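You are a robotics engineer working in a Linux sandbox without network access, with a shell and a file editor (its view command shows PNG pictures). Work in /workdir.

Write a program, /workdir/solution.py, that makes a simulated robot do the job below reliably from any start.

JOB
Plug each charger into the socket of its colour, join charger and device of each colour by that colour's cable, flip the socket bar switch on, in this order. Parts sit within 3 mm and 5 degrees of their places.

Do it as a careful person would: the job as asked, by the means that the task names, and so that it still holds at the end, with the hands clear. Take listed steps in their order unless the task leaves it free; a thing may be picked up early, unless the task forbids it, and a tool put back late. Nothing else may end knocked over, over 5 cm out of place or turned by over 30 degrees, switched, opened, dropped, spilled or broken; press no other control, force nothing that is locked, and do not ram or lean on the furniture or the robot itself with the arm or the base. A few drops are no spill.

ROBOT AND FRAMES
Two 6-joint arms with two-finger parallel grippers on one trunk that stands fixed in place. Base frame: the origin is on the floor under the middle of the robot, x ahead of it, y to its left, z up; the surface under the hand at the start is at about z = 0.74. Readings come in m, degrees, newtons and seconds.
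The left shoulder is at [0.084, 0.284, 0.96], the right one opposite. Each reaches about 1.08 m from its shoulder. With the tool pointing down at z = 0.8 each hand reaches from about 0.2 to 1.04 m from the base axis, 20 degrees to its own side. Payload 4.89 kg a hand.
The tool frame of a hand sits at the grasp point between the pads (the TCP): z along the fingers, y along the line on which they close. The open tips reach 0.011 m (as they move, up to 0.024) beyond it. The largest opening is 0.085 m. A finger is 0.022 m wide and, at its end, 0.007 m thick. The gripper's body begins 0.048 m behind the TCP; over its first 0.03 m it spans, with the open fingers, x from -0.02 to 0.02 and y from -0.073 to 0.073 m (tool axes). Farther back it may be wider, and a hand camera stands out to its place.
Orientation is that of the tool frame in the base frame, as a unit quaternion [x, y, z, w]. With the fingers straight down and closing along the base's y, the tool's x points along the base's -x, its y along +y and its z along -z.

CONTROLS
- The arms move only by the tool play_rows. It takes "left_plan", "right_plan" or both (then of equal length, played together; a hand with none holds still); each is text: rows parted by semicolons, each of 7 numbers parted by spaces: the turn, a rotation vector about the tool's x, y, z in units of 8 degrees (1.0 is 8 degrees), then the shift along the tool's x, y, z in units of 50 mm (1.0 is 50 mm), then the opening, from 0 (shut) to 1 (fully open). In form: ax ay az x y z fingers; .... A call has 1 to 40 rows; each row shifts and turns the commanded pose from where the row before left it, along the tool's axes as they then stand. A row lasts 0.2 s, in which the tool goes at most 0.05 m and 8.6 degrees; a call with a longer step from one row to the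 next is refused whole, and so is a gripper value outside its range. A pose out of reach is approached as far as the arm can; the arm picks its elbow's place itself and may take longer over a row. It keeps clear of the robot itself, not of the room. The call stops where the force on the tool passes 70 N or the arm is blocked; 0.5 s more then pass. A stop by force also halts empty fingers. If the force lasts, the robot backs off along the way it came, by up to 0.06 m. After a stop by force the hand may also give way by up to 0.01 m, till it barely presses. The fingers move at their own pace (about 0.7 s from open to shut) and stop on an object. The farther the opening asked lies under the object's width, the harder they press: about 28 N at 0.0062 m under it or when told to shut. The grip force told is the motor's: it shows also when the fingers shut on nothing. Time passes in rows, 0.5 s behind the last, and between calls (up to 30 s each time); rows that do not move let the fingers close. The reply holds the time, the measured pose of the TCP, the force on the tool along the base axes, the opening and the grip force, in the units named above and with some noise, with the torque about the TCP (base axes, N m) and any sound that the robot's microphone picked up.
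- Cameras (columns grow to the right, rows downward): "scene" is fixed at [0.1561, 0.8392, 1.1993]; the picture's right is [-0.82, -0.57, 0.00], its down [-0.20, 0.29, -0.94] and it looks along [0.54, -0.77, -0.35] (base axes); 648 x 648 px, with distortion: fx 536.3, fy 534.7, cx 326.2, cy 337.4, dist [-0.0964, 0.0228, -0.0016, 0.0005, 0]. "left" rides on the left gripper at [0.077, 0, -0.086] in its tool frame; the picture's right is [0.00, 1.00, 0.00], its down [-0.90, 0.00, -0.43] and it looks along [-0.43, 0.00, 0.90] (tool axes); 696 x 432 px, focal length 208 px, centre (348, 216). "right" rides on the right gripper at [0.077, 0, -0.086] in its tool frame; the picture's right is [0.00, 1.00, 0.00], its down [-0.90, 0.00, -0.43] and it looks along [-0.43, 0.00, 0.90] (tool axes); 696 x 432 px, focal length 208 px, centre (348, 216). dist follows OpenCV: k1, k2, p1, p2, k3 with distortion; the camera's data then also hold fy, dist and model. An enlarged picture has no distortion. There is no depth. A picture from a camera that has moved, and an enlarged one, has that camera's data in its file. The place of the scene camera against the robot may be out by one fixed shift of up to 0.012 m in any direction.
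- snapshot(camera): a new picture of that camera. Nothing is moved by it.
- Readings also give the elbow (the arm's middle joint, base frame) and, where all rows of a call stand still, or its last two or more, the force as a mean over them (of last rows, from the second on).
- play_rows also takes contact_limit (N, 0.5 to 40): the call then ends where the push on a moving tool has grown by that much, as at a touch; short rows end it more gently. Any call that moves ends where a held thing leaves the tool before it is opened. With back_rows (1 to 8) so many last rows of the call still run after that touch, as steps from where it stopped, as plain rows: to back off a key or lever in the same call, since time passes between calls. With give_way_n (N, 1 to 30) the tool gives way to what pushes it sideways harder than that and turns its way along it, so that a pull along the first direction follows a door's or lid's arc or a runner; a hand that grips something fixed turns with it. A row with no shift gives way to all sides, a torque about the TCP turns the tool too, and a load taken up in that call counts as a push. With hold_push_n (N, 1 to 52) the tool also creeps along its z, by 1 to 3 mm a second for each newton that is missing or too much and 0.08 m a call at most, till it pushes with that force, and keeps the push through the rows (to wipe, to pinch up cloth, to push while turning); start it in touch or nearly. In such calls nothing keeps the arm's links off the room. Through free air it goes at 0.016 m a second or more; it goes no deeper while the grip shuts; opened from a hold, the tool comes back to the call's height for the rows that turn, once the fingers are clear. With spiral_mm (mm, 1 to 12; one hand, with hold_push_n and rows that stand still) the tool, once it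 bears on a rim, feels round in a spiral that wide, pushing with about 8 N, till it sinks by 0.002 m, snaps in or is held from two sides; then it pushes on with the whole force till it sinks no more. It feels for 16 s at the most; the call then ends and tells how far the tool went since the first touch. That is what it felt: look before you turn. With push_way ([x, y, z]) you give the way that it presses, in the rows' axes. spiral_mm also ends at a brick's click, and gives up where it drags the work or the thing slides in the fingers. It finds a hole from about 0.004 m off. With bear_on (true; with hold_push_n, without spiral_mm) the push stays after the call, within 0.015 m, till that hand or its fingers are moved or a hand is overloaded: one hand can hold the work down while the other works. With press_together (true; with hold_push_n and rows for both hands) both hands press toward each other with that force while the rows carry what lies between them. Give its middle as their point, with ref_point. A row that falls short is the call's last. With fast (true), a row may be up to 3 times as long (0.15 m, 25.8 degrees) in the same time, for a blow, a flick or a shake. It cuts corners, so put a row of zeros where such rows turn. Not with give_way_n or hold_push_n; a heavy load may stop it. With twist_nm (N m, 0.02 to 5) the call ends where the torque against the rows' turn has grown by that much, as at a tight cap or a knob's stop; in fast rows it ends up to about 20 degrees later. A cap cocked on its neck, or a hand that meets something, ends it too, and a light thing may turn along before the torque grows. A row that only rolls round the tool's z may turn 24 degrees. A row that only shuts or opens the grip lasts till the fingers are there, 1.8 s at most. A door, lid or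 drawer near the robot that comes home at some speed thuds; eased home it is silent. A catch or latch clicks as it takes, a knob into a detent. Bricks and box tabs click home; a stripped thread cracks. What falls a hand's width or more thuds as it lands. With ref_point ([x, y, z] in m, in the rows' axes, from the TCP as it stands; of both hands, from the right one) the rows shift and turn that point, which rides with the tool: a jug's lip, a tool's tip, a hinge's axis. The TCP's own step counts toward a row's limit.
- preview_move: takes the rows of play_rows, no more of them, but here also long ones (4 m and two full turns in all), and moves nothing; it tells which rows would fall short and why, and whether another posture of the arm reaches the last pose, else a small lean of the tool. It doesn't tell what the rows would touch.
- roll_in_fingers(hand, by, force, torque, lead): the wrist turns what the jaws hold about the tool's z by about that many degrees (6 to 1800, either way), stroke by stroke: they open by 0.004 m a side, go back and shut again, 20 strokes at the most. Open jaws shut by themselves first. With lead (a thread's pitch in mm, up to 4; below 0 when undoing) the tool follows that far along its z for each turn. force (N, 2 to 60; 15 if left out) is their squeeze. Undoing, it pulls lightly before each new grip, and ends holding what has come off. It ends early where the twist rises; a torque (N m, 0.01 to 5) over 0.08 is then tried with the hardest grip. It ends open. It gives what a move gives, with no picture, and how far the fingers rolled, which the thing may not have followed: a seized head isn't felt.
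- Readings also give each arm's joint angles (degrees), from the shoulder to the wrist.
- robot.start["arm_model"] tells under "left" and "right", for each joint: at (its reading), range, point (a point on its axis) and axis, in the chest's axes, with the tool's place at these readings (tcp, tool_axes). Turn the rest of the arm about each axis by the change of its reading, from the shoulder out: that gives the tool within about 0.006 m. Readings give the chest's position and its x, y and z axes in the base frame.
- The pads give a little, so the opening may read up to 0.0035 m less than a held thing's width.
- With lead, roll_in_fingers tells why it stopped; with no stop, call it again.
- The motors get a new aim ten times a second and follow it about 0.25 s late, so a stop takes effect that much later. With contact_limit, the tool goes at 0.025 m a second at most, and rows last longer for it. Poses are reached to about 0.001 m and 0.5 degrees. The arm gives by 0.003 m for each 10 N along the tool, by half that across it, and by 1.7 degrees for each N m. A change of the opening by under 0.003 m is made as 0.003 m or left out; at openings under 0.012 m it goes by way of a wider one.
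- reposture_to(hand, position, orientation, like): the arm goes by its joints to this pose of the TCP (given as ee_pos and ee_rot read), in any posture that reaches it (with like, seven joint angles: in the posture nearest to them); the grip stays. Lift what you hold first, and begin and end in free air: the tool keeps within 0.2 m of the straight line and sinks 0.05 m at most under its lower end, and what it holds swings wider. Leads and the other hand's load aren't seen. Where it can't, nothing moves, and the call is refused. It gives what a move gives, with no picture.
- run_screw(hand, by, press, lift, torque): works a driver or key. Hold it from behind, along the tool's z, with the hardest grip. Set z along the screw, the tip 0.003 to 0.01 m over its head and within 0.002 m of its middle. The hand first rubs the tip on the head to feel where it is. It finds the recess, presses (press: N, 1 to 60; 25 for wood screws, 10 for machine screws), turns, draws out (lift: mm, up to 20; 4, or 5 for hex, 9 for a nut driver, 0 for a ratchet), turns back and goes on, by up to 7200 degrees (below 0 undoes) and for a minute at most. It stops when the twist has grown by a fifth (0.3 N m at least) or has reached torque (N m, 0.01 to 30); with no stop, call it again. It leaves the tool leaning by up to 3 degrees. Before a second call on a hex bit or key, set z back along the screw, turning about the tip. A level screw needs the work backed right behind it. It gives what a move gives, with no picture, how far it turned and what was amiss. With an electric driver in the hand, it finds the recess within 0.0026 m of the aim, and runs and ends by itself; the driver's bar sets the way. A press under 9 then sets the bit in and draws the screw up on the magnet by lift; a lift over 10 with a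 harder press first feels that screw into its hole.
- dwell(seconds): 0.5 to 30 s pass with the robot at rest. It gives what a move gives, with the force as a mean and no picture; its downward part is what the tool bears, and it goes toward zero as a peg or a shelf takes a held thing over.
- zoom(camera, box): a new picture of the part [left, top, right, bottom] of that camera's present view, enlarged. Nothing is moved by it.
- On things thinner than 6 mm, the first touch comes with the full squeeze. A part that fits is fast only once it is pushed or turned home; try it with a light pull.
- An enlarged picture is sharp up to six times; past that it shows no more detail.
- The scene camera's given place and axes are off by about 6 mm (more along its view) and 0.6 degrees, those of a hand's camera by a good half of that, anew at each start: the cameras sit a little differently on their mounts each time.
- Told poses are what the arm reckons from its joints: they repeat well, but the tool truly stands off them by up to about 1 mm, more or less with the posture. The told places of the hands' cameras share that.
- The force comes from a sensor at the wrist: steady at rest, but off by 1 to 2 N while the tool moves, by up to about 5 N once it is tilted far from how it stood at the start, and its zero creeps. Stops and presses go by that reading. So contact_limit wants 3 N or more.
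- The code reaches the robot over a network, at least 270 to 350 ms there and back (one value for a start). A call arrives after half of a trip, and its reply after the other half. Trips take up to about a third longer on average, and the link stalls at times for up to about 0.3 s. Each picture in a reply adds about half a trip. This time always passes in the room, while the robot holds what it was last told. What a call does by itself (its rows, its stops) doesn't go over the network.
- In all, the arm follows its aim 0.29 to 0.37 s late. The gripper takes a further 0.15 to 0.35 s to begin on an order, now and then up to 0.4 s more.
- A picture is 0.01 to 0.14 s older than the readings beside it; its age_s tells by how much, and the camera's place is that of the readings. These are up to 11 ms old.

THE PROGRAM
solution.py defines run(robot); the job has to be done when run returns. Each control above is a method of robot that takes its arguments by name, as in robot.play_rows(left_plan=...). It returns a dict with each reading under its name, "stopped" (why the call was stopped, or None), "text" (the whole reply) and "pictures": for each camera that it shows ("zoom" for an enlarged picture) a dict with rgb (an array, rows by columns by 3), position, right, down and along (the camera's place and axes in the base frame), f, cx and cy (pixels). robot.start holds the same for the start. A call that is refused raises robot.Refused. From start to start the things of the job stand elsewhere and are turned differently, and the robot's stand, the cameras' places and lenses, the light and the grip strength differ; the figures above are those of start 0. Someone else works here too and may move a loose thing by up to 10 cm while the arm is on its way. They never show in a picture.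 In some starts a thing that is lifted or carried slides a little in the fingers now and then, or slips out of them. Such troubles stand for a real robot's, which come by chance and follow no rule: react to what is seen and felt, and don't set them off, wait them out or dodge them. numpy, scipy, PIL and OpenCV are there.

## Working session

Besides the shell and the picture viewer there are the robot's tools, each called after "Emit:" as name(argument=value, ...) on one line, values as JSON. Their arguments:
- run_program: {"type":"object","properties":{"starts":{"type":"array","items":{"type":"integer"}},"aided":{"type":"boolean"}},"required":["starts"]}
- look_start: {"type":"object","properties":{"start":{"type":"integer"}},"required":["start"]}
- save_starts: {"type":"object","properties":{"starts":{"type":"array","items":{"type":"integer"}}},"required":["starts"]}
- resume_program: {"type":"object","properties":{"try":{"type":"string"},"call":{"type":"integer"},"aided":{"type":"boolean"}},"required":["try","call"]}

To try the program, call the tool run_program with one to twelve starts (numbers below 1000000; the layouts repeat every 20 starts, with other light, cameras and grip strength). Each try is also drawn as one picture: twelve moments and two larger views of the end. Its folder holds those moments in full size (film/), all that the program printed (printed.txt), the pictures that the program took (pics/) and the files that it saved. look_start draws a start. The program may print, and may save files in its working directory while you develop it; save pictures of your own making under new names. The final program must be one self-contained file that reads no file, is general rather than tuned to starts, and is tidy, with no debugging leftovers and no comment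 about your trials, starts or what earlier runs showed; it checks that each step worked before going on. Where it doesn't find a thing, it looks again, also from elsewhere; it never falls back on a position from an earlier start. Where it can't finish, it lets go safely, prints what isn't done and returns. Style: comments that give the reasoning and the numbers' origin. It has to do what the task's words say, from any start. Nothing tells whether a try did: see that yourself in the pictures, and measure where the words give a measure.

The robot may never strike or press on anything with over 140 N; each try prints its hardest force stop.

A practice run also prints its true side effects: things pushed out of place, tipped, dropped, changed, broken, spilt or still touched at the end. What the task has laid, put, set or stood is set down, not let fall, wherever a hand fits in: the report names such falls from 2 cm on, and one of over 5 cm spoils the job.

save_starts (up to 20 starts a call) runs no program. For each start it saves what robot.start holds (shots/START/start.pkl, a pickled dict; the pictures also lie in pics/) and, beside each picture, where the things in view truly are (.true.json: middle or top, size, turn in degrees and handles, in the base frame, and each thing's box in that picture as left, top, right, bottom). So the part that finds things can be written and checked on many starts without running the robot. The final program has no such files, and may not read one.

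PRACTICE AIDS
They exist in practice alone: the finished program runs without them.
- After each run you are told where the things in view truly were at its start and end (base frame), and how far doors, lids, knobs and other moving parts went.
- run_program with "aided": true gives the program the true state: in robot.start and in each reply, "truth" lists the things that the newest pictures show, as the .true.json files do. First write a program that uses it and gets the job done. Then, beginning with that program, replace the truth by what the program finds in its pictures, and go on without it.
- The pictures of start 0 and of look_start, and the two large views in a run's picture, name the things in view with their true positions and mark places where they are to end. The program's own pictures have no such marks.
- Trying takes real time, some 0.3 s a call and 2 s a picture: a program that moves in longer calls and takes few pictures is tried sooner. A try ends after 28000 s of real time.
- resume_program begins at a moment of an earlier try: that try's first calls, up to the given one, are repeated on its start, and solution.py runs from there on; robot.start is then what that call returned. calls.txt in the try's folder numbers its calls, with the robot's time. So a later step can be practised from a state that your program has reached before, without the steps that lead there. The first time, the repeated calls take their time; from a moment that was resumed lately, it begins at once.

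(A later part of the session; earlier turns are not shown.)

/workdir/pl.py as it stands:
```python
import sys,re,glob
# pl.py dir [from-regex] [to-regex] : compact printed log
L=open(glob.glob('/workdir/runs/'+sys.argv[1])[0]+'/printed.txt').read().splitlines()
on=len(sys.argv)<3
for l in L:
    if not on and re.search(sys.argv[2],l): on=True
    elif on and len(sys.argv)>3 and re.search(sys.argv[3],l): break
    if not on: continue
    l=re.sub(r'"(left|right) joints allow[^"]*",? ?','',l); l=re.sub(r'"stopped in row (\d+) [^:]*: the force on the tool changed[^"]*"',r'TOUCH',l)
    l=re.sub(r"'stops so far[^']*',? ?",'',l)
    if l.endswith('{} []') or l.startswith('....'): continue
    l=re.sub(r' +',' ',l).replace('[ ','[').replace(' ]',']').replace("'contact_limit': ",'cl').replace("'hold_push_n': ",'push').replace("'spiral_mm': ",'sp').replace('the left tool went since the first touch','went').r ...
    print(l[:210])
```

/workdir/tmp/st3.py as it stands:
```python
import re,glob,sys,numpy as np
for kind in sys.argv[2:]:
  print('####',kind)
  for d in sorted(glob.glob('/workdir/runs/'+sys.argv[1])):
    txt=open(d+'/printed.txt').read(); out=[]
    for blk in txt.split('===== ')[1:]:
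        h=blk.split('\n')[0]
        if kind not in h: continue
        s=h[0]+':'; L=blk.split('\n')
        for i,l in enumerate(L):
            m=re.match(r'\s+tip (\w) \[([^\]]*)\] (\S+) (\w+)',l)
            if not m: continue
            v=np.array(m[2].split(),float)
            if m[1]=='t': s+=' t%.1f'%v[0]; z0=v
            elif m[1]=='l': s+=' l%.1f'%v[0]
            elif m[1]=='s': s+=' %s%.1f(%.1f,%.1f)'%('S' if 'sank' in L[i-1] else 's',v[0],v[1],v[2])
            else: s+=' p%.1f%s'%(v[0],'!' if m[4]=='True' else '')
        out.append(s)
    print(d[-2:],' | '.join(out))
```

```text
.................................................................................................................................................................................................................................................................................................................................................................................................................................................................................................................................................................................................................................................................................................................................................................................................................................................................................................................................................................................................................................................................................................................................................................................................................................................................................................................................................................................................................................................................................................................................................................................................................................................................................................................................................................................................................................................................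.........................................................................................................................................................................................................................................................................................................................................................................................................................................................................................................................................................

start 54: the program ran to its end; ended at 1995 s after 975 calls; force stops 0; side effects: none; picture: runs/024_start54/film.png
truly, at the start (base frame, m): red charger middle [0.776, 0.351, 0.775], turned 171.0 degrees; green charger middle [0.764, 0.272, 0.775], turned 171.0 degrees; yellow charger middle [0.682, 0.366, 0.775], turned 171.0 degrees; purple charger middle [0.67, 0.286, 0.775], turned 171.0 degrees; red cable middle [0.734, -0.02, 0.746]; red wide plug middle [0.714, 0.144, 0.748], turned 91.0 degrees; red small plug middle [0.754, 0.143, 0.748], turned 88.0 degrees; green cable middle [0.65, -0.02, 0.746]; green wide plug middle [0.63, 0.144, 0.748], turned 91.0 degrees; green small plug middle [0.67, 0.143, 0.748], turned 87.0 degrees; yellow cable middle [0.734, -0.39, 0.746]; yellow wide plug middle [0.714, -0.226, 0.748], turned 91.0 degrees; yellow small plug middle [0.754, -0.227, 0.748], turned 89.0 degrees; purple cable middle [0.65, -0.39, 0.746]; purple wide plug middle [0.63, -0.226, 0.748], turned 91.0 degrees; purple small plug middle [0.67, -0.227, 0.748], turned 89.0 degrees
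truly, at the end (base frame, m): red charger middle [0.895, 0.412, 0.781], turned -22.0 degrees; green charger middle [0.895, 0.26, 0.782], turned -66.0 degrees; yellow charger middle [0.895, 0.184, 0.782], turned -70.0 degrees; purple charger middle [0.895, 0.336, 0.782], turned -70.0 degrees; red cable middle [0.691, 0.253, 0.764]; red wide plug middle [0.848, 0.412, 0.78], turned -25.0 degrees; red small plug middle [0.794, 0.057, 0.775], turned 0.0 degrees; green cable middle [0.705, 0.084, 0.761]; green wide plug middle [0.848, 0.26, 0.781], turned 33.0 degrees; green small plug middle [0.797, -0.133, 0.775], turned 68.0 degrees; yellow cable middle [0.698, -0.371, 0.747]; yellow wide plug middle [0.739, -0.222, 0.748], turned 3.0 degrees; yellow small plug middle [0.726, -0.213, 0.748], turned -121.0 degrees; purple cable middle [0.689, 0.144, 0.764]; purple wide plug middle [0.848, 0.336, 0.781], turned -58.0 degrees; purple small plug middle [0.796, -0.039, 0.785], turned -4.0 degrees
the yellow small plug could not be made out. Not done: yellow wide plug, yellow small plug, switch.
END False 10 1995.2 {'yellow small plug': 7, 'yellow wide plug': 6} 
.....................................................................................................................................................................................................................................................................................................................................................................................................................................................................................................................................................................................................................................................................................................................................................................................................................................................................................................................................................................................................................................................................................................................................................................................................................................................................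.....................................................................................................................................................................................................................................................................................................................................................................................................................................................................................................................................................................................................................................................................................................................................................................................................................................................................................................................................................................................................................................................................................................................................................

start 55: the program ran to its end; ended at 911 s after 459 calls; force stops 0; side effects: none; picture: runs/024_start55/film.png
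truly, at the start (base frame, m): red charger middle [0.662, 0.325, 0.775], turned 180.0 degrees; green charger middle [0.662, 0.245, 0.775], turned 180.0 degrees; yellow charger middle [0.567, 0.326, 0.775], turned 180.0 degrees; purple charger middle [0.567, 0.246, 0.775], turned 180.0 degrees; red cable middle [0.584, -0.02, 0.746]; red wide plug middle [0.564, 0.144, 0.748], turned 91.0 degrees; red small plug middle [0.604, 0.143, 0.748], turned 88.0 degrees; green cable middle [0.5, -0.02, 0.746]; green wide plug middle [0.48, 0.144, 0.748], turned 91.0 degrees; green small plug middle [0.52, 0.143, 0.748], turned 87.0 degrees; yellow cable middle [0.584, -0.39, 0.746]; yellow wide plug middle [0.564, -0.226, 0.748], turned 91.0 degrees; yellow small plug middle [0.604, -0.227, 0.748], turned 89.0 degrees; purple cable middle [0.5, -0.39, 0.746]; purple wide plug middle [0.48, -0.226, 0.748], turned 91.0 degrees; purple small plug middle [0.52, -0.227, 0.748], turned 89.0 degrees
truly, at the end (base frame, m): red charger middle [0.745, 0.412, 0.781], turned -1.0 degrees; green charger middle [0.745, 0.26, 0.781], turned -65.0 degrees; yellow charger middle [0.745, 0.184, 0.782], turned 76.0 degrees; purple charger middle [0.744, 0.336, 0.781], turned -30.0 degrees; red cable middle [0.559, 0.233, 0.764]; red wide plug middle [0.698, 0.412, 0.781], turned 48.0 degrees; red small plug middle [0.655, 0.057, 0.775], turned 34.0 degrees; green cable middle [0.569, 0.105, 0.765]; green wide plug middle [0.698, 0.26, 0.781], turned -43.0 degrees; green small plug middle [0.652, -0.132, 0.775], turned 74.0 degrees; yellow cable middle [0.556, -0.041, 0.766]; yellow wide plug middle [0.698, 0.184, 0.781], turned 58.0 degrees; yellow small plug middle [0.649, -0.226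, 0.782], turned -38.0 degrees; purple cable middle [0.542, 0.15, 0.765]; purple wide plug middle [0.698, 0.337, 0.779], turned -32.0 degrees; purple small plug middle [0.654, -0.038, 0.785], turned 9.0 degrees
row's line, as far along as the tool got"]
   fit 116 rocker [788.1 297.3 822.    0.1  -6.2   0. ] 0.95
END True 12 910.6 {'yellow small plug': 1, 'yellow charger': 1} 
....................................................................................................................................................................................................................................................................................................................................................................................................................................................................................................................................................................................................................................................................................................................................................................................................................................................................................................................................................................................................................................................................................................................................................................................................................................................................................................................................................................................................................................................................................................................................................................................................................................................................................................................................................................................................................................................................................................................................................................................................................................................................................................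......................................................................................................................................................................................................................................................................................................................

start 56: the program ran to its end; ended at 954 s after 426 calls; force stops 0; side effects: none; picture: runs/024_start56/film.png
truly, at the start (base frame, m): red charger middle [0.671, 0.347, 0.775], turned -172.0 degrees; green charger middle [0.682, 0.268, 0.775], turned -172.0 degrees; yellow charger middle [0.577, 0.333, 0.775], turned -172.0 degrees; purple charger middle [0.588, 0.254, 0.775], turned -172.0 degrees; red cable middle [0.634, -0.02, 0.746]; red wide plug middle [0.614, 0.144, 0.748], turned 91.0 degrees; red small plug middle [0.654, 0.143, 0.748], turned 88.0 degrees; green cable middle [0.55, -0.02, 0.746]; green wide plug middle [0.53, 0.144, 0.748], turned 91.0 degrees; green small plug middle [0.57, 0.143, 0.748], turned 87.0 degrees; yellow cable middle [0.634, -0.39, 0.746]; yellow wide plug middle [0.614, -0.226, 0.748], turned 91.0 degrees; yellow small plug middle [0.654, -0.227, 0.748], turned 89.0 degrees; purple cable middle [0.55, -0.39, 0.746]; purple wide plug middle [0.53, -0.226, 0.748], turned 91.0 degrees; purple small plug middle [0.57, -0.227, 0.748], turned 89.0 degrees
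truly, at the end (base frame, m): red charger middle [0.794, 0.412, 0.781], turned -41.0 degrees; green charger middle [0.795, 0.26, 0.782], turned 0.0 degrees; yellow charger middle [0.795, 0.184, 0.781], turned 1.0 degrees; purple charger middle [0.795, 0.336, 0.781], turned -1.0 degrees; red cable middle [0.61, 0.232, 0.764]; red wide plug middle [0.748, 0.413, 0.78], turned -50.0 degrees; red small plug middle [0.703, 0.055, 0.775], turned -5.0 degrees; green cable middle [0.623, 0.105, 0.766]; green wide plug middle [0.748, 0.26, 0.781], turned 58.0 degrees; green small plug middle [0.71, -0.132, 0.775], turned 32.0 degrees; yellow cable middle [0.612, -0.043, 0.765]; yellow wide plug middle [0.748, 0.184, 0.781], turned 12.0 degrees; yellow small plug middle [0.711, -0.227, 0.782], turned 35.0 degrees; purple cable middle [0.594, 0.147, 0.766]; purple wide plug middle [0.748, 0.336, 0.78], turned -15.0 degrees; purple small plug middle [0.708, -0.038, 0.785], turned 14.0 degrees
pose now lies on the row's line, as far along as the tool got"]
   fit 106 rocker [837.7 297.9 821.1   0.1  -6.8   0. ] 0.99
END True 12 953.5 {'yellow small plug': 1} 
..............................................................................................................................................................................................................................................................................................................................................................................................................................................................................................................................................................................................................................................................................................................................................................................................................................................................................................................................................................................................................................................................................................................................................................................................................................................................................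............................................................................................................................................................................................................................................................................................................................................................................................................................................................................................................................................................................................................................................................................................................................................................................................................................................................................................................................................................................................................................................................................................................................................

start 45: the program ran to its end; ended at 824 s after 403 calls; force stops 0; side effects: none; picture: runs/024_start45/film.png
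truly, at the start (base frame, m): red charger middle [0.607, 0.35, 0.775], turned -180.0 degrees; green charger middle [0.607, 0.27, 0.775], turned -180.0 degrees; yellow charger middle [0.512, 0.35, 0.775], turned -180.0 degrees; purple charger middle [0.512, 0.27, 0.775], turned 180.0 degrees; red cable middle [0.584, -0.02, 0.746]; red wide plug middle [0.564, 0.144, 0.748], turned 91.0 degrees; red small plug middle [0.604, 0.143, 0.748], turned 88.0 degrees; green cable middle [0.5, -0.02, 0.746]; green wide plug middle [0.48, 0.144, 0.748], turned 91.0 degrees; green small plug middle [0.52, 0.143, 0.748], turned 87.0 degrees; yellow cable middle [0.584, -0.39, 0.746]; yellow wide plug middle [0.564, -0.226, 0.748], turned 91.0 degrees; yellow small plug middle [0.604, -0.227, 0.748], turned 89.0 degrees; purple cable middle [0.5, -0.39, 0.746]; purple wide plug middle [0.48, -0.226, 0.748], turned 91.0 degrees; purple small plug middle [0.52, -0.227, 0.748], turned 89.0 degrees
truly, at the end (base frame, m): red charger middle [0.745, 0.412, 0.781], turned 0.0 degrees; green charger middle [0.745, 0.26, 0.781], turned -26.0 degrees; yellow charger middle [0.745, 0.184, 0.781], turned 7.0 degrees; purple charger middle [0.745, 0.336, 0.781], turned -21.0 degrees; red cable middle [0.561, 0.232, 0.764]; red wide plug middle [0.698, 0.412, 0.78], turned -1.0 degrees; red small plug middle [0.656, 0.053, 0.775], turned 1.0 degrees; green cable middle [0.57, 0.103, 0.766]; green wide plug middle [0.698, 0.26, 0.781], turned -14.0 degrees; green small plug middle [0.652, -0.135, 0.775], turned 15.0 degrees; yellow cable middle [0.552, -0.032, 0.763]; yellow wide plug middle [0.698, 0.184, 0.781], turned -3.0 degrees; yellow small plug middle [0.649, -0.229, 0.782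], turned -38.0 degrees; purple cable middle [0.542, 0.146, 0.765]; purple wide plug middle [0.698, 0.336, 0.78], turned 61.0 degrees; purple small plug middle [0.655, -0.04, 0.785], turned 14.0 degrees
 asked; the commanded pose now lies on the row's line, as far along as the tool got"]
   fit 102 rocker [788.1 298.2 822.5  -0.1  -7.3   0. ] 0.98
END True 12 823.6 {} 
............................................................................................................................................................................................................................................................................................................................................................................................................................................................................................................................................................................................................................................................................................................................................................................................................................................................................................................................................................................................................................................................................................................................................................................................................................................................................................................................................................................................................................................................................................................................................................................................................................................................................................................................................................................................................................................................................................................................................................................................................................................................................................................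..............................................................................................................................................................................................................................................................................................................
```

```bash
cd /workdir; cat > tr.sh <<'E'
for d in runs/$1_*; do echo "== ${d##*start}: $(grep -h 'trouble' $d/printed.txt | sed 's/ *trouble: //' | uniq -c | tr -s ' ' | tr '\n' ';' | cut -c1-500)"; done
E
sh tr.sh 024; python3 pl.py 024_start53 '===== yellow charger 0' '===== yellow charger 1' | grep -v missed | cut -c1-150 | head -14;  python3 pl.py 024_start54 '===== yellow small plug 0' '===== yellow small plug 2' | grep -v missed | cut -c1-150 | head -24
```

```text
== 42:  1 it slipped out of the fingers; 1 the purple charger does not sit in the fingers as it should; 1 a finger met something beside the purple charger; 1 the purple charger does not sit in the fingers as it should;
== 43: 
== 45: 
== 46:  1 a finger met something beside the yellow small plug;
== 47: 
== 48: 
== 50:  1 the fingers closed to 0.0 mm on the purple charger;
== 53:  7 the yellow charger is not to be seen;
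== 54:  1 the opening for the yellow small plug is not where it was; 1 the yellow small plug is not to be seen; 1 the yellow wide plug could not be made out; 1 a finger met something beside the yellow wide plug; 2 the yellow small plug could not be made out; 2 the yellow wide plug is not to be seen; 2 the yellow small plug could not be made out; 2 the yellow wide plug is not to be seen; 1 the yellow small plug could not be made out;
== 55:  1 a finger met something beside the yellow small plug;
== 56:  1 a finger met something beside the yellow small plug;
== 58: 
===== yellow charger 0 left t 227.0
loose rw[666 92 748 90] yw[666 -276 748 90] gw[582 93 748 90] pw[581 -276 748 90] rs[707 92 748 91] ys[633 287 748 3] gs[919 -248 748 3] ps[621 -277 7
loose rw[665 95 748 90] yw[666 -276 748 90] gw[580 95 748 90] pw[581 -276 748 90] rs[704 94 748 89] ys[706 -276 748 90] gs[620 95 748 90] ps[621 -277 
loose rw[665 95 748 90] yw[666 -276 748 90] gw[580 95 748 90] pw[581 -276 748 90] rs[664 91 748 90] ys[706 -276 748 90] gs[620 95 748 90] ps[621 -277 
loose rw[665 95 748 90] yw[665 -276 749 91] gw[580 95 748 90] pw[581 -276 748 90] rs[664 91 748 90] ys[705 -276 748 90] gs[620 95 748 90] ps[621 -276 
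loose rw[668 93 748 90] yw[667 -280 748 90] gw[583 94 748 88] pw[581 -276 748 90] rs[708 92 748 91] ys[707 -281 748 89] gs[622 93 748 91] ps[621 -276 
loose rw[665 95 748 89] yw[666 -276 748 90] gw[581 94 748 88] pw[582 -279 748 89] rs[705 94 748 91] ys[706 -277 748 90] gs[620 94 748 90] ps[621 -278 
loose rw[665 95 748 89] yw[666 -276 748 90] gw[581 94 748 88] pw[582 -279 748 89] rs[705 94 748 91] ys[706 -277 748 90] gs[620 94 748 90] ps[621 -278 
loose rw[665 95 748 89] yw[666 -275 748 89] gw[581 94 748 88] pw[581 -276 748 89] rs[705 95 748 90] ys[705 -276 748 90] gs[620 94 748 90] ps[621 -276 
 trouble: the yellow charger is not to be seen
loose rw[665 95 748 89] yw[666 -275 748 89] gw[582 93 748 91] pw[581 -276 748 89] rs[665 92 748 90] ys[705 -276 748 90] gs[620 94 748 90] ps[621 -276 
===== yellow small plug 0 right t 663.8
 fit 84 port [802.2 -226.2 782. 0 0. 0.5] 1.00
 fit 86 lying [758.1 -229.4 748.3 89.2 1. 2.8] 0.84
 fit 86 slanted [758.1 -229.4 748.3 89.2 0.9 4.9] 0.83
 r t 685.5 [758.8 -232.8 771.5] [89.5 0.1 -0.1] F [0.3 0.3 1.] o 21.8 {cl5} [TOUCH]
 floor at 3.291069914687796
 r t 687.4 [759.6 -232.6 771.] [89.5 0.1 -0.1] F [0.9 0.7 10.6] o 21.8 {push10} []
 torque [-40. 40. 0.] [-110. 230. 0.]
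 r t 693.2 [768.9 -233. 770.9] [89. 0.1 -0.1] F [-5. -0.2 2.9] o 15.6 {cl5} [TOUCH]
 floor at 2.6910699146877732 aside [11. -0.2 0.]
 closed 12.5 [771.5 -232.1 771.8] [89.4 -0.4 -0.1]
 carry [771.6 -229.5 748.7 -226.2] 814.05
 believed [751.2 -224.9 814.3 0.3 -0.2 -0.]
 fit 87 held [751.4 -224.9 814.3 0.8 0.2 -0.] 0.90
 held [0.2 0 0. 0.5 0.4 0.] 0.90
 rest [919.9 -178.8 792.2]
 l t 713.3 [920. -179.1 794.1] [118.9 -47.9 -0.] F [0.9 1.9 1.2] o 0.0 {cl5} [TOUCH]
 l t 716.4 [919.8 -178.7 793.7] [118.2 -49.3 -0.6] F [-9.1 7.1 33.3] o 0.0 {push34, 'bear_on': True} []
 believed [774.5 -227.3 782.2 -0.1 0.2 -0.1]
 fit 88 held [774.1 -226.7 782.2 -0.5 0.6 -0.1] 0.92
 held [-0.4 0.6 0 -0.5 0.4 0.] 0.92
 fit 88 slot [799.3 -228.5 782. 0 0. 0.] 0.44
 r t 722.1 [785.2 -228.8 805.2] [-0. -1.3 -0.2] F [-0.2 0.2 0.3] o 12.5 {cl4} []
 tip t [6.3 0.3 -0.4] 0 False [-0.1 -0.1 -0.1]
```

```bash
cd /workdir && python3 tmp/st3.py '024_*' small wide | cut -c1-260
```

```text
#### small
42 r: t-0.0 l1.0 p7.3! | p: t1.5 l2.2 p9.9! | g: t1.6 l2.2 p9.3! | y: t2.2 l2.3 p10.6!
43 r: t2.0 l2.0 p9.5! | p: t1.0 l1.2 p9.5! | g: t-0.5 l0.3 p3.0 p3.1 t0.3 l0.3 s3.0(0.9,2.1) p7.7! | y: t0.5 l0.6 p8.3!
45 r: t0.1 l0.4 p1.5 p4.1 t-1.4 l-0.1 s2.4(-0.4,1.3) p3.2 p8.7! | p: t1.7 l1.9 p8.2! | g: t-0.7 l0.7 p7.0! | y: t-0.4 l0.5 p9.3!
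46 r: t0.3 l0.8 p8.2! | p: t0.7 l0.7 p7.4! | g: t1.6 l2.1 p12.2! | y: | y: t-1.3 l1.0 p9.7!
47 r: t-1.3 l0.9 p1.0 t-2.2 l-0.2 s2.7(0.2,2.2) p10.0! | p: t0.3 l1.2 p7.5! | g: t1.4 l1.4 p10.2! | y: t-0.7 l1.1 p9.6!
48 r: t2.0 l2.7 p8.3! | p: t0.6 l1.5 p6.9! | g: t1.9 l3.1 p11.2! | y: t-1.4 l0.9 p9.3!
50 r: t0.9 l0.9 p3.8 p12.8! | p: t-2.0 l1.1 p6.7! | g: t1.8 l3.0 p8.2! | y: t-1.1 l0.9 p8.6!
53 
54 r: t-1.1 l0.7 p9.5! | p: t1.2 l1.3 p9.2! | g: t-0.9 l0.6 p7.3! | y: t6.3 l8.2 p11.1 | y: | y: | y: | y: | y: | y:
55 r: t0.7 l1.0 p7.6! | p: t0.0 l-0.0 p6.9! | g: t0.8 l1.8 p9.2! | y: | y: t-1.0 l1.7 p9.1!
56 r: t2.0 l2.1 p7.7! | p: t1.0 l1.0 p4.4 p9.5! | g: t-1.2 l0.2 p0.9 t-1.4 l0.3 s2.8(-0.5,0.6) p6.5! | y: | y: t-0.4 l1.3 p9.5!
58 r: t1.0 l1.6 p2.8 p11.5! | p: t-0.0 l0.4 p0.4 t0.3 l0.4 s3.6(0.1,-0.5) p7.1! | g: t1.6 l1.6 p8.6! | y: t-2.0 l0.4 p7.7!
#### wide
42 g: t-0.3 l-0.3 t0.1 l-0.0 s5.8(-0.6,-0.3) p10.1! | r: t2.4 l4.2 p9.7! | p: t3.1 l4.3 p10.1! | y: t1.8 l3.6 p9.7!
43 g: t0.5 l0.5 t-0.1 l-0.1 s5.3(0.2,-0.8) p10.0! | r: t0.4 l0.5 t0.1 l2.7 p10.2! | p: t-0.9 l-0.9 t-0.2 l-0.2 s5.1(-0.8,0.3) p9.8! | y: t0.2 l2.9 p10.2!
45 g: t2.1 l3.4 p10.0! | r: t0.3 l1.4 t1.2 l2.5 p8.5! p9.3! | p: t-0.8 l-0.7 t-0.1 l-0.0 s4.4(0.1,-0.2) p9.9! | y: t-0.1 l-0.2 t2.7 l4.1 p10.3!
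46 g: t3.4 l4.6 p10.2! | r: t-0.1 l-0.0 t2.3 l4.0 p9.7! | p: t0.1 l0.1 t0.3 l0.3 s5.8(-0.8,-1.2) p10.2! | y: t1.2 l3.1 p9.5!
47 g: t0.4 l0.3 t-0.1 l-0.1 s4.3(-0.9,-0.9) p9.7! | r: t-0.2 l-0.2 t2.2 l4.2 p10.1! | p: t-0.5 l2.9 p9.4! | y: t-0.6 l-0.7 t0.1 l0.2 s5.8(-0.1,-1.2) p10.3!
48 g: t2.4 l4.0 p10.0! | r: t2.5 l4.0 p9.9! | p: t2.1 l3.6 p9.8! | y: t0.3 l0.3 t0.1 l2.4 p9.9!
50 g: t-0.0 l-0.0 t1.7 l3.4 p10.8! | r: t2.2 l3.8 p10.8! | p: t2.2 l3.5 p11.1! | y: t0.2 l0.1 t0.1 l0.1 s5.8(-0.5,-0.8) p11.9!
53 
54 g: t2.0 l3.8 p9.9! | r: t0.5 l0.7 t-0.1 l-0.1 s5.5(-0.7,-0.4) p9.8! | p: t-0.2 l-0.1 t0.2 l0.3 s6.0(0.9,-0.8) p10.5! | y: | y: | y: | y: | y: | y:
55 g: t-0.4 l-0.4 t0.2 l0.1 s5.7(0.0,-0.3) p10.3! | r: t0.4 l3.1 p9.7! | p: t1.2 l1.1 t-0.1 l-0.1 s4.5(0.2,-1.6) p10.5! | y: t-0.9 l-0.9 t1.8 l4.0 p10.1!
56 g: t2.4 l3.9 p10.0! | r: t-0.5 l1.6 t-2.4 l-2.4 s-2.3(0.5,-0.9) t0.0 l-0.1 s4.6(0.4,-0.8) p9.7! | p: t0.4 l2.1 p8.3! p9.5! | y: t2.5 l3.8 p9.7!
58 g: t2.7 l3.3 t-3.0 t2.0 l3.8 p10.1! | r: t-1.1 l-1.0 t0.2 l0.2 s5.8(-0.3,-0.2) p10.6! | p: t1.7 l2.7 p9.7! | y: t2.0 l2.9 p10.1!
```

```bash
cd /workdir && ls && wc -l src/sol.py && sed -n 1,330p src/sol.py
```

```text
build.py
cal0.py
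cal1.py
cal2.py
cal3.py
cal4.py
col.py
kin.py
lm.py
m1.py
m2.py
m3.py
m4.py
m5.py
mock.py
mont.py
orth.py
pf.py
pf2.py
pics
pl.py
runs
shots
solution.py
src
start0
t1.py
t10.py
t11.py
t12.py
t13.py
t14.py
t15.py
t2.py
t3.py
t4.py
t5.py
t6.py
t7.py
t8.py
t9.py
tab.py
tmp
tr.sh
v
vis0.py
1391 src/sol.py
"""Plug in the chargers, cable each to the device of its colour, and switch the socket bar on.

Everything is found with the two hand cameras: first roughly by colour, then closely by fitting
a thing's outline to two pictures taken from either side of it. The left hand serves the socket
bar. The devices lie on a loose board, so one hand holds that down while the other pushes a plug in.

Units are mm, degrees and newtons, in the base frame. A pose is [x, y, z, yaw, pitch, roll]; a
plug points along its own x, and a port's x leads into it.
"""
import glob, pickle  #D
from collections import Counter, namedtuple
from contextlib import suppress

import cv2
import numpy as np
from scipy import ndimage
from scipy.optimize import least_squares
from scipy.spatial.transform import Rotation

X, Y, Z = np.eye(3)
LOG = []  #D
RESUME, STOP_AFTER = None, 99  #D
np.set_printoptions(precision=1, suppress=True, linewidth=200)  #D

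# The robot, from its data sheet and its arm model.
DOWN = np.diag([-1.0, 1.0, -1.0])         # tool axes with the fingers straight down
CAMERA = np.array([77.0, 0.0, -86.0])     # a hand camera's place in the tool frame
CAMERA_AXES = np.array([[0, -0.9025, -0.4307], [1, 0, 0], [0, -0.4307, 0.9025]])
FOCAL, PICTURE = 208.0, np.array([696, 432])
FINGERTIP = 24.0                          # how far nearly shut fingers reach beyond the TCP
OPEN = 85.0
STIFFNESS = 4.3                           # N per mm that the arm gives to a level push

# Heights of the parts over the desk. They only start a search; each is measured before a touch.
DESK = 740.0
BOARD_TOP = DESK + 28
SOCKET_LEVEL = DESK + 39.5
TALLEST_DEVICE = DESK + 62
CARRY = DESK + 46                         # a carried thing's underside: over trays and cables,
                                          # yet a short drop should it slip
CLEAR = DESK + 120                        # a TCP this high takes the fingertips over everything
PARKED = np.array([330, 420, DESK + 270])     # where the left hand waits; the right one mirrors it
MAP_CORNER = np.array([250, -700])        # plans of the desk: one pixel a mm, from this corner
MAP_SIZE = (850, 1400)

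# Ranges of hue, and least saturation, once the picture's colour cast is taken out.
HUES = {"red": (-18, 16, 0.30), "yellow": (39, 70, 0.35), "green": (100, 170, 0.18),
        "purple": (252, 310, 0.20), "wood": (18, 39, 0.28)}
# Weights of R, G and B that set each colour off from grey.
TINTS = {"red": (1, -0.5, -0.5), "yellow": (0.6, 0.4, -1), "green": (-0.8, 1, -0.2),
         "purple": (0.2, -1, 0.8)}
COLOURS = tuple(TINTS)

# The parts' own sizes. body and nose (prongs or metal shell): length, width, height; level: the
# usual height of its middle where it lies; slot: the opening it goes into; push: a third more
# than it takes to snap it home.
Kind = namedtuple("Kind", "name body rounding nose level slot push")
CHARGER = Kind("charger", (56.5, 40.1, 27.1), 5.0, (15.8, 14.0, 6.3), DESK + 35, None, 28)
WIDE = Kind("wide plug", (23.5, 16.1, 9.0), 2.5, (10.0, 12.0, 4.6), DESK + 8, (12.35, 4.85), 28)
SMALL = Kind("small plug", (23.5, 12.6, 8.1), 2.5, (6.7, 7.5, 2.6), DESK + 8, (9.25, 3.42), 20)
ROCKER = Kind("rocker", (39.0, 21.0, 5.5), 0.8, None, DESK + 81, None, None)
PLUGS = WIDE, SMALL


class Trouble(Exception):
    """A step did not work out; the message says what was seen or felt."""


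# ---------------------------------------------------------------- geometry

def turned(yaw=0.0, pitch=0.0, roll=0.0):
    """Axes turned by these angles; a pitch above zero lifts the x axis."""
    return Rotation.from_euler("ZYX", [yaw, -pitch, roll], degrees=True).as_matrix()


def angles(axes):
    return Rotation.from_matrix(axes).as_euler("ZYX", degrees=True) * [1, -1, 1]


def tool(yaw=0.0, pitch=0.0, roll=0.0):
    """Tool axes, fingers down and the camera behind; a pitch above zero swings them forward."""
    return turned(yaw, pitch, roll) @ DOWN


def level(point, yaw=0.0):
    return np.r_[point[:3], yaw, 0.0, 0.0]


def placed(points, pose):
    return np.asarray(points, float) @ turned(*pose[3:]).T + pose[:3]


def shifted(pose, ahead=0.0, left=0.0, up=0.0):
    return np.r_[pose[:3] + turned(pose[3]) @ [ahead, left, up], pose[3:]]


def wrapped(angle):
    return (angle + 180) % 360 - 180


def distance(a, b):
    return np.linalg.norm(a[:2] - b[:2])


def slant(pose):
    """Pitch and roll of a lying thing. A few degrees are the pictures' noise, and count as none."""
    return pose[4:] * (abs(pose[4:]) > [4, 9])


def grid(spans, step):
    """All points of a grid that reaches so far to both sides along each axis."""
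    axes = [np.arange(-int(span / step), int(span / step) + 1) * step for span in spans]
    return np.stack(np.meshgrid(*axes, indexing="ij"), -1).reshape(-1, len(spans))


def corners(half):
    return np.array([[i, j, k] for i in (-1, 1) for j in (-1, 1) for k in (-1, 1)]) * half


def tip(kind):
    """How far the end of the nose stands ahead of the body's middle."""
    return kind.body[0] / 2 + kind.nose[0]


# ---------------------------------------------------------------- pictures

class View:
    """A hand camera's picture with its geometry, corrected for how the camera really sits."""

    def __init__(self, picture, offset, mount, cast):
        self.picture, self.cast = picture, cast
        self.focal = picture["f"]
        self.centre = np.array([picture["cx"], picture["cy"]]) - 0.5
        told = np.array([picture["right"], picture["down"], picture["along"]]).T
        told = Rotation.from_matrix(told).as_matrix()
        self.eye = np.array(picture["position"]) * 1000 - offset + told @ mount[:3]
        self.axes = told @ Rotation.from_rotvec(mount[3:] / 1000).as_matrix()
        self.layers = {}

    def pixel(self, points):
        seen = (np.asarray(points) - self.eye) @ self.axes
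        return self.centre + self.focal * seen[..., :2] / seen[..., 2:]

    def ray(self, pixels):
        flat = (np.asarray(pixels) - self.centre) / self.focal
        return np.concatenate([flat, np.ones_like(flat[..., :1])], -1) @ self.axes.T

    def shows(self, points):
        pixels = self.pixel(points)
        return (pixels > 0).all() and (pixels < self.picture["rgb"].shape[1::-1]).all()

    def layer(self, name):
        """How strongly each pixel shows a colour, is 'not' that colour, or is dark.

        All are ratios to the brightness, so that shade and exposure matter little."""
        if name not in self.layers:
            rgb = cv2.GaussianBlur(self.picture["rgb"].astype(np.float32), (0, 0), 0.9)
            brightness = rgb.mean(2) + 15
            if name in ("dark", "metal"):
                self.layers[name] = -60 * np.log(brightness)
            elif name.startswith("not "):
                self.layers[name] = -self.layer(name[4:])
            else:
                self.layers[name] = 100 * (rgb @ np.float32(TINTS[name])) / brightness
        return self.layers[name]

    def mask(self, colour):
        if "hsv" not in self.layers:
            rgb = cv2.GaussianBlur(self.picture["rgb"].astype(np.float32), (0, 0), 0.7)
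            self.layers["hsv"] = cv2.cvtColor(rgb / np.float32(255 * self.cast), cv2.COLOR_RGB2HSV)
        hue, saturation, value = cv2.split(self.layers["hsv"])
        low, high, least = HUES[colour]
        inside = ((hue - low) % 360 < high - low) & (saturation > least) & (value > 0.1)
        return inside.astype(np.float32)

    @staticmethod
    def sample(image, pixels):
        column, row = np.moveaxis(np.rint(pixels).astype(int), -1, 0)
        return image[row.clip(0, image.shape[0] - 1), column.clip(0, image.shape[1] - 1)]

    def plan(self, image, z, corner=MAP_CORNER, size=MAP_SIZE, scale=1.0):
        """An image of this view laid onto the level plane z: columns along x, rows along y."""
        lens = np.array([[self.focal, 0, self.centre[0]], [0, self.focal, self.centre[1]], Z])
        warp = lens @ self.axes.T @ np.c_[scale * X, scale * Y, np.r_[corner, z] - self.eye]
        return cv2.warpPerspective(image, warp, size, flags=cv2.INTER_LINEAR | cv2.WARP_INVERSE_MAP)

    def edges(self, name, pixels, normals, reach):
        """Along each normal, the place within reach where a layer falls most steeply."""
        steps = np.arange(-reach - 1, reach + 1.01, 0.25)
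        across = normals[:, None] * steps[:, None]
        along = (normals[:, ::-1] * [-1, 1])[:, None] * np.arange(-2, 3)[:, None]
        places = pixels[:, None, None] + across[:, :, None] + along[:, None]
        profile = ndimage.map_coordinates(self.layer(name), [places[..., 1], places[..., 0]],
                                          order=1, cval=np.nan).mean(2)
        fall = -4 * ndimage.gaussian_filter1d(np.nan_to_num(profile), 3, order=1, mode="nearest")
        if name == "metal":               # bright or dark, by what it mirrors
            fall = abs(fall)
        peak = fall.argmax(1).clip(1, len(steps) - 2)
        before, top, after = (fall[np.arange(len(peak)), peak + k] for k in (-1, 0, 1))
        found = ~np.isnan(profile).any(1) & (abs(steps[peak]) < reach + 0.3) & (top > 1)
        offset = steps[peak] + (before - after) / (8 * (before - 2 * top + after) - 1e-9)
        return pixels + normals * offset[:, None], found


def colour_cast(rgb):
    """The tint of the room's grey things, which fill most of a wide picture."""
    rgb = rgb.reshape(-1, 3).astype(float)
    brightness = rgb.mean(1)
    grey = (np.ptp(rgb, axis=1) < 0.25 * rgb.max(1)) & (brightness > 40) & (brightness < 235)
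    return np.median(rgb[grey] / brightness[grey, None], 0)


# ---------------------------------------------------------------- outlines of things

# One convex piece of a thing: the layer it shows in, its vertices, and which of its outline counts.
Part = namedtuple("Part", "layer vertices counts", defaults=[None])


def rounded_box(size, radius, chamfer):
    length, width, height = size
    arc = np.linspace(0, np.pi / 2, 5)
    return np.array([(end * (length / 2 - back),
                      side * (width / 2 - radius + (radius - inset) * np.cos(a)),
                      top * (height / 2 - radius + (radius - inset) * np.sin(a)))
                     for end in (-1, 1) for back, inset in ((0, chamfer), (chamfer, 0))
                     for side in (-1, 1) for top in (-1, 1) for a in arc])


def upright(width, height):
    return corners([0, width / 2, height / 2])[:4]


def shape(colour, kind, held=False):
    if kind in (CHARGER, ROCKER):
        # The pads mirror the colour, which blurs the sides wherever they are seen against them.
        return [Part(colour, rounded_box(kind.body, kind.rounding, kind.rounding / 4),
                     lambda points: (points[:, 0] < -14) | (points[:, 0] > 26.5) | (not held))]

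    def body_counts(points):
        # The cable hides the middle of the rear edge, and the pads hide the sides.
        x, y = points[:, 0], points[:, 1]
        return ((x > -10) | (abs(y) > 3.4)) & ((abs(x) > 10.5) | (not held))

    front = kind.body[0] / 2
    shell = rounded_box(kind.nose, 1.0 if kind is SMALL else 0.1, 0.05)
    return [Part(colour, rounded_box(kind.body, kind.rounding, 0.4), body_counts),
            Part("metal", shell + (front + kind.nose[0] / 2) * X,
                 lambda points: points[:, 0] > front + 3.5)]


def port_shape(colour, kind):
    if kind is not CHARGER:
        return [Part("dark", upright(*kind.slot))]

    def straight(points):
        return (abs(points[:, 1]) < 21) | (abs(points[:, 2] + 1.8) < 15)

    # A socket has a coloured frame with round corners, 5.3 mm wide; a charger sits 1.8 mm high in it.
    return [Part(colour, upright(63.0, 51.7) - 1.8 * Z, straight),
            Part("not " + colour, upright(52.4, 41.1) - 1.8 * Z, straight)]


def outline(view, part, pose, gap=4):
    """Points of a part along its outline in a view, with their outward normals in the picture."""
    pixels = view.pixel(placed(part.vertices, pose))
    hull = cv2.convexHull(pixels.astype(np.float32), returnPoints=False)[:, 0]
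    points, normals = [], []
    for i, j in zip(hull, np.roll(hull, -1)):
        side = pixels[j] - pixels[i]
        count = int(np.linalg.norm(side) / gap)
        for k in range(count):
            normal = side[::-1] * [1, -1] / np.linalg.norm(side)
            normals.append(normal * np.sign(normal @ (pixels[i] - pixels[hull].mean(0))))
            points.append(part.vertices[i] + (part.vertices[j] - part.vertices[i]) * (k + 0.5) / count)
    points, normals = np.reshape(points, (-1, 3)), np.reshape(normals, (-1, 2))
    counts = part.counts(points) if part.counts else slice(None)
    return points[counts], normals[counts]


def search(views, parts, poses, shifts, band=3):
    """Of these poses with each of these shifts, the one with most contrast across the outline.

    Each side weighs the same, or a long dark line would pass for a slot."""
    best, best_score = None, -np.inf
    for pose in poses:
        score = np.zeros(len(shifts))
        for view in views:
            moved = view.pixel(pose[:3] + shifts) - view.pixel(pose[:3])
            for part in parts:
                points, normals = outline(view, part, pose, gap=6)
                pixels = view.pixel(placed(points, pose)) + moved[:, None]
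                layer = cv2.GaussianBlur(view.layer(part.layer), (0, 0), band / 3)
                contrast = np.tanh((view.sample(layer, pixels - band * normals)
                                    - view.sample(layer, pixels + band * normals)) / 20)
                side = np.rint(np.arctan2(*normals.T) / (np.pi / 2)).astype(int) % 4
                weights = 1 / np.bincount(side)[side]
                score += abs(contrast) @ weights / 2 if part.layer == "metal" else contrast @ weights
        if score.max() > best_score:
            best, best_score = np.r_[pose[:3] + shifts[score.argmax()], pose[3:]], score.max()
    return best


def fit(views, parts, pose, leeway, off, tag=None):
    """Pull a pose onto the edges in the pictures, which may at first lie so many mm off.

    leeway is how far each of the pose's numbers may be out. Returns the pose and the share of
    its outline that then lies on an edge, to within 0.3 mm or 1.5 pixels."""
    start, leeway = np.array(pose, float), np.array(leeway, float)
    change = np.zeros(6)                  # in units of the leeway
    pixels_a_mm = views[0].focal / np.linalg.norm(start[:3] - views[0].eye)
    for reach in [*np.geomspace(max(off * pixels_a_mm, 4), 3, 4), 3]:
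        pose, matches, total = start + change * leeway, [], 0
        for view in views:
            for part in parts:
                points, normals = outline(view, part, pose)
                # Any edge passes for metal, so that counts only once the body is nearly right.
                if len(points) and (part.layer != "metal" or reach < 9):
                    edge, found = view.edges(part.layer, view.pixel(placed(points, pose)),
                                             normals, reach)
                    matches.append((view, points[found], normals[found], edge[found]))
                    total += len(points)

        def misses(trial):
            axes, middle = turned(*(start + trial * leeway)[3:]), (start + trial * leeway)[:3]
            return np.concatenate([((view.pixel(points @ axes.T + middle) - edge) * normals).sum(1)
                                   for view, points, normals, edge in matches] + [[]])

        def costs(trial, noise=max(0.6, reach / 5)):
            off = misses(trial) / noise   # Cauchy's loss, so that a foreign edge counts little
            return np.r_[np.sign(off) * np.sqrt(np.log1p(off ** 2)), 1.5 * trial]
```

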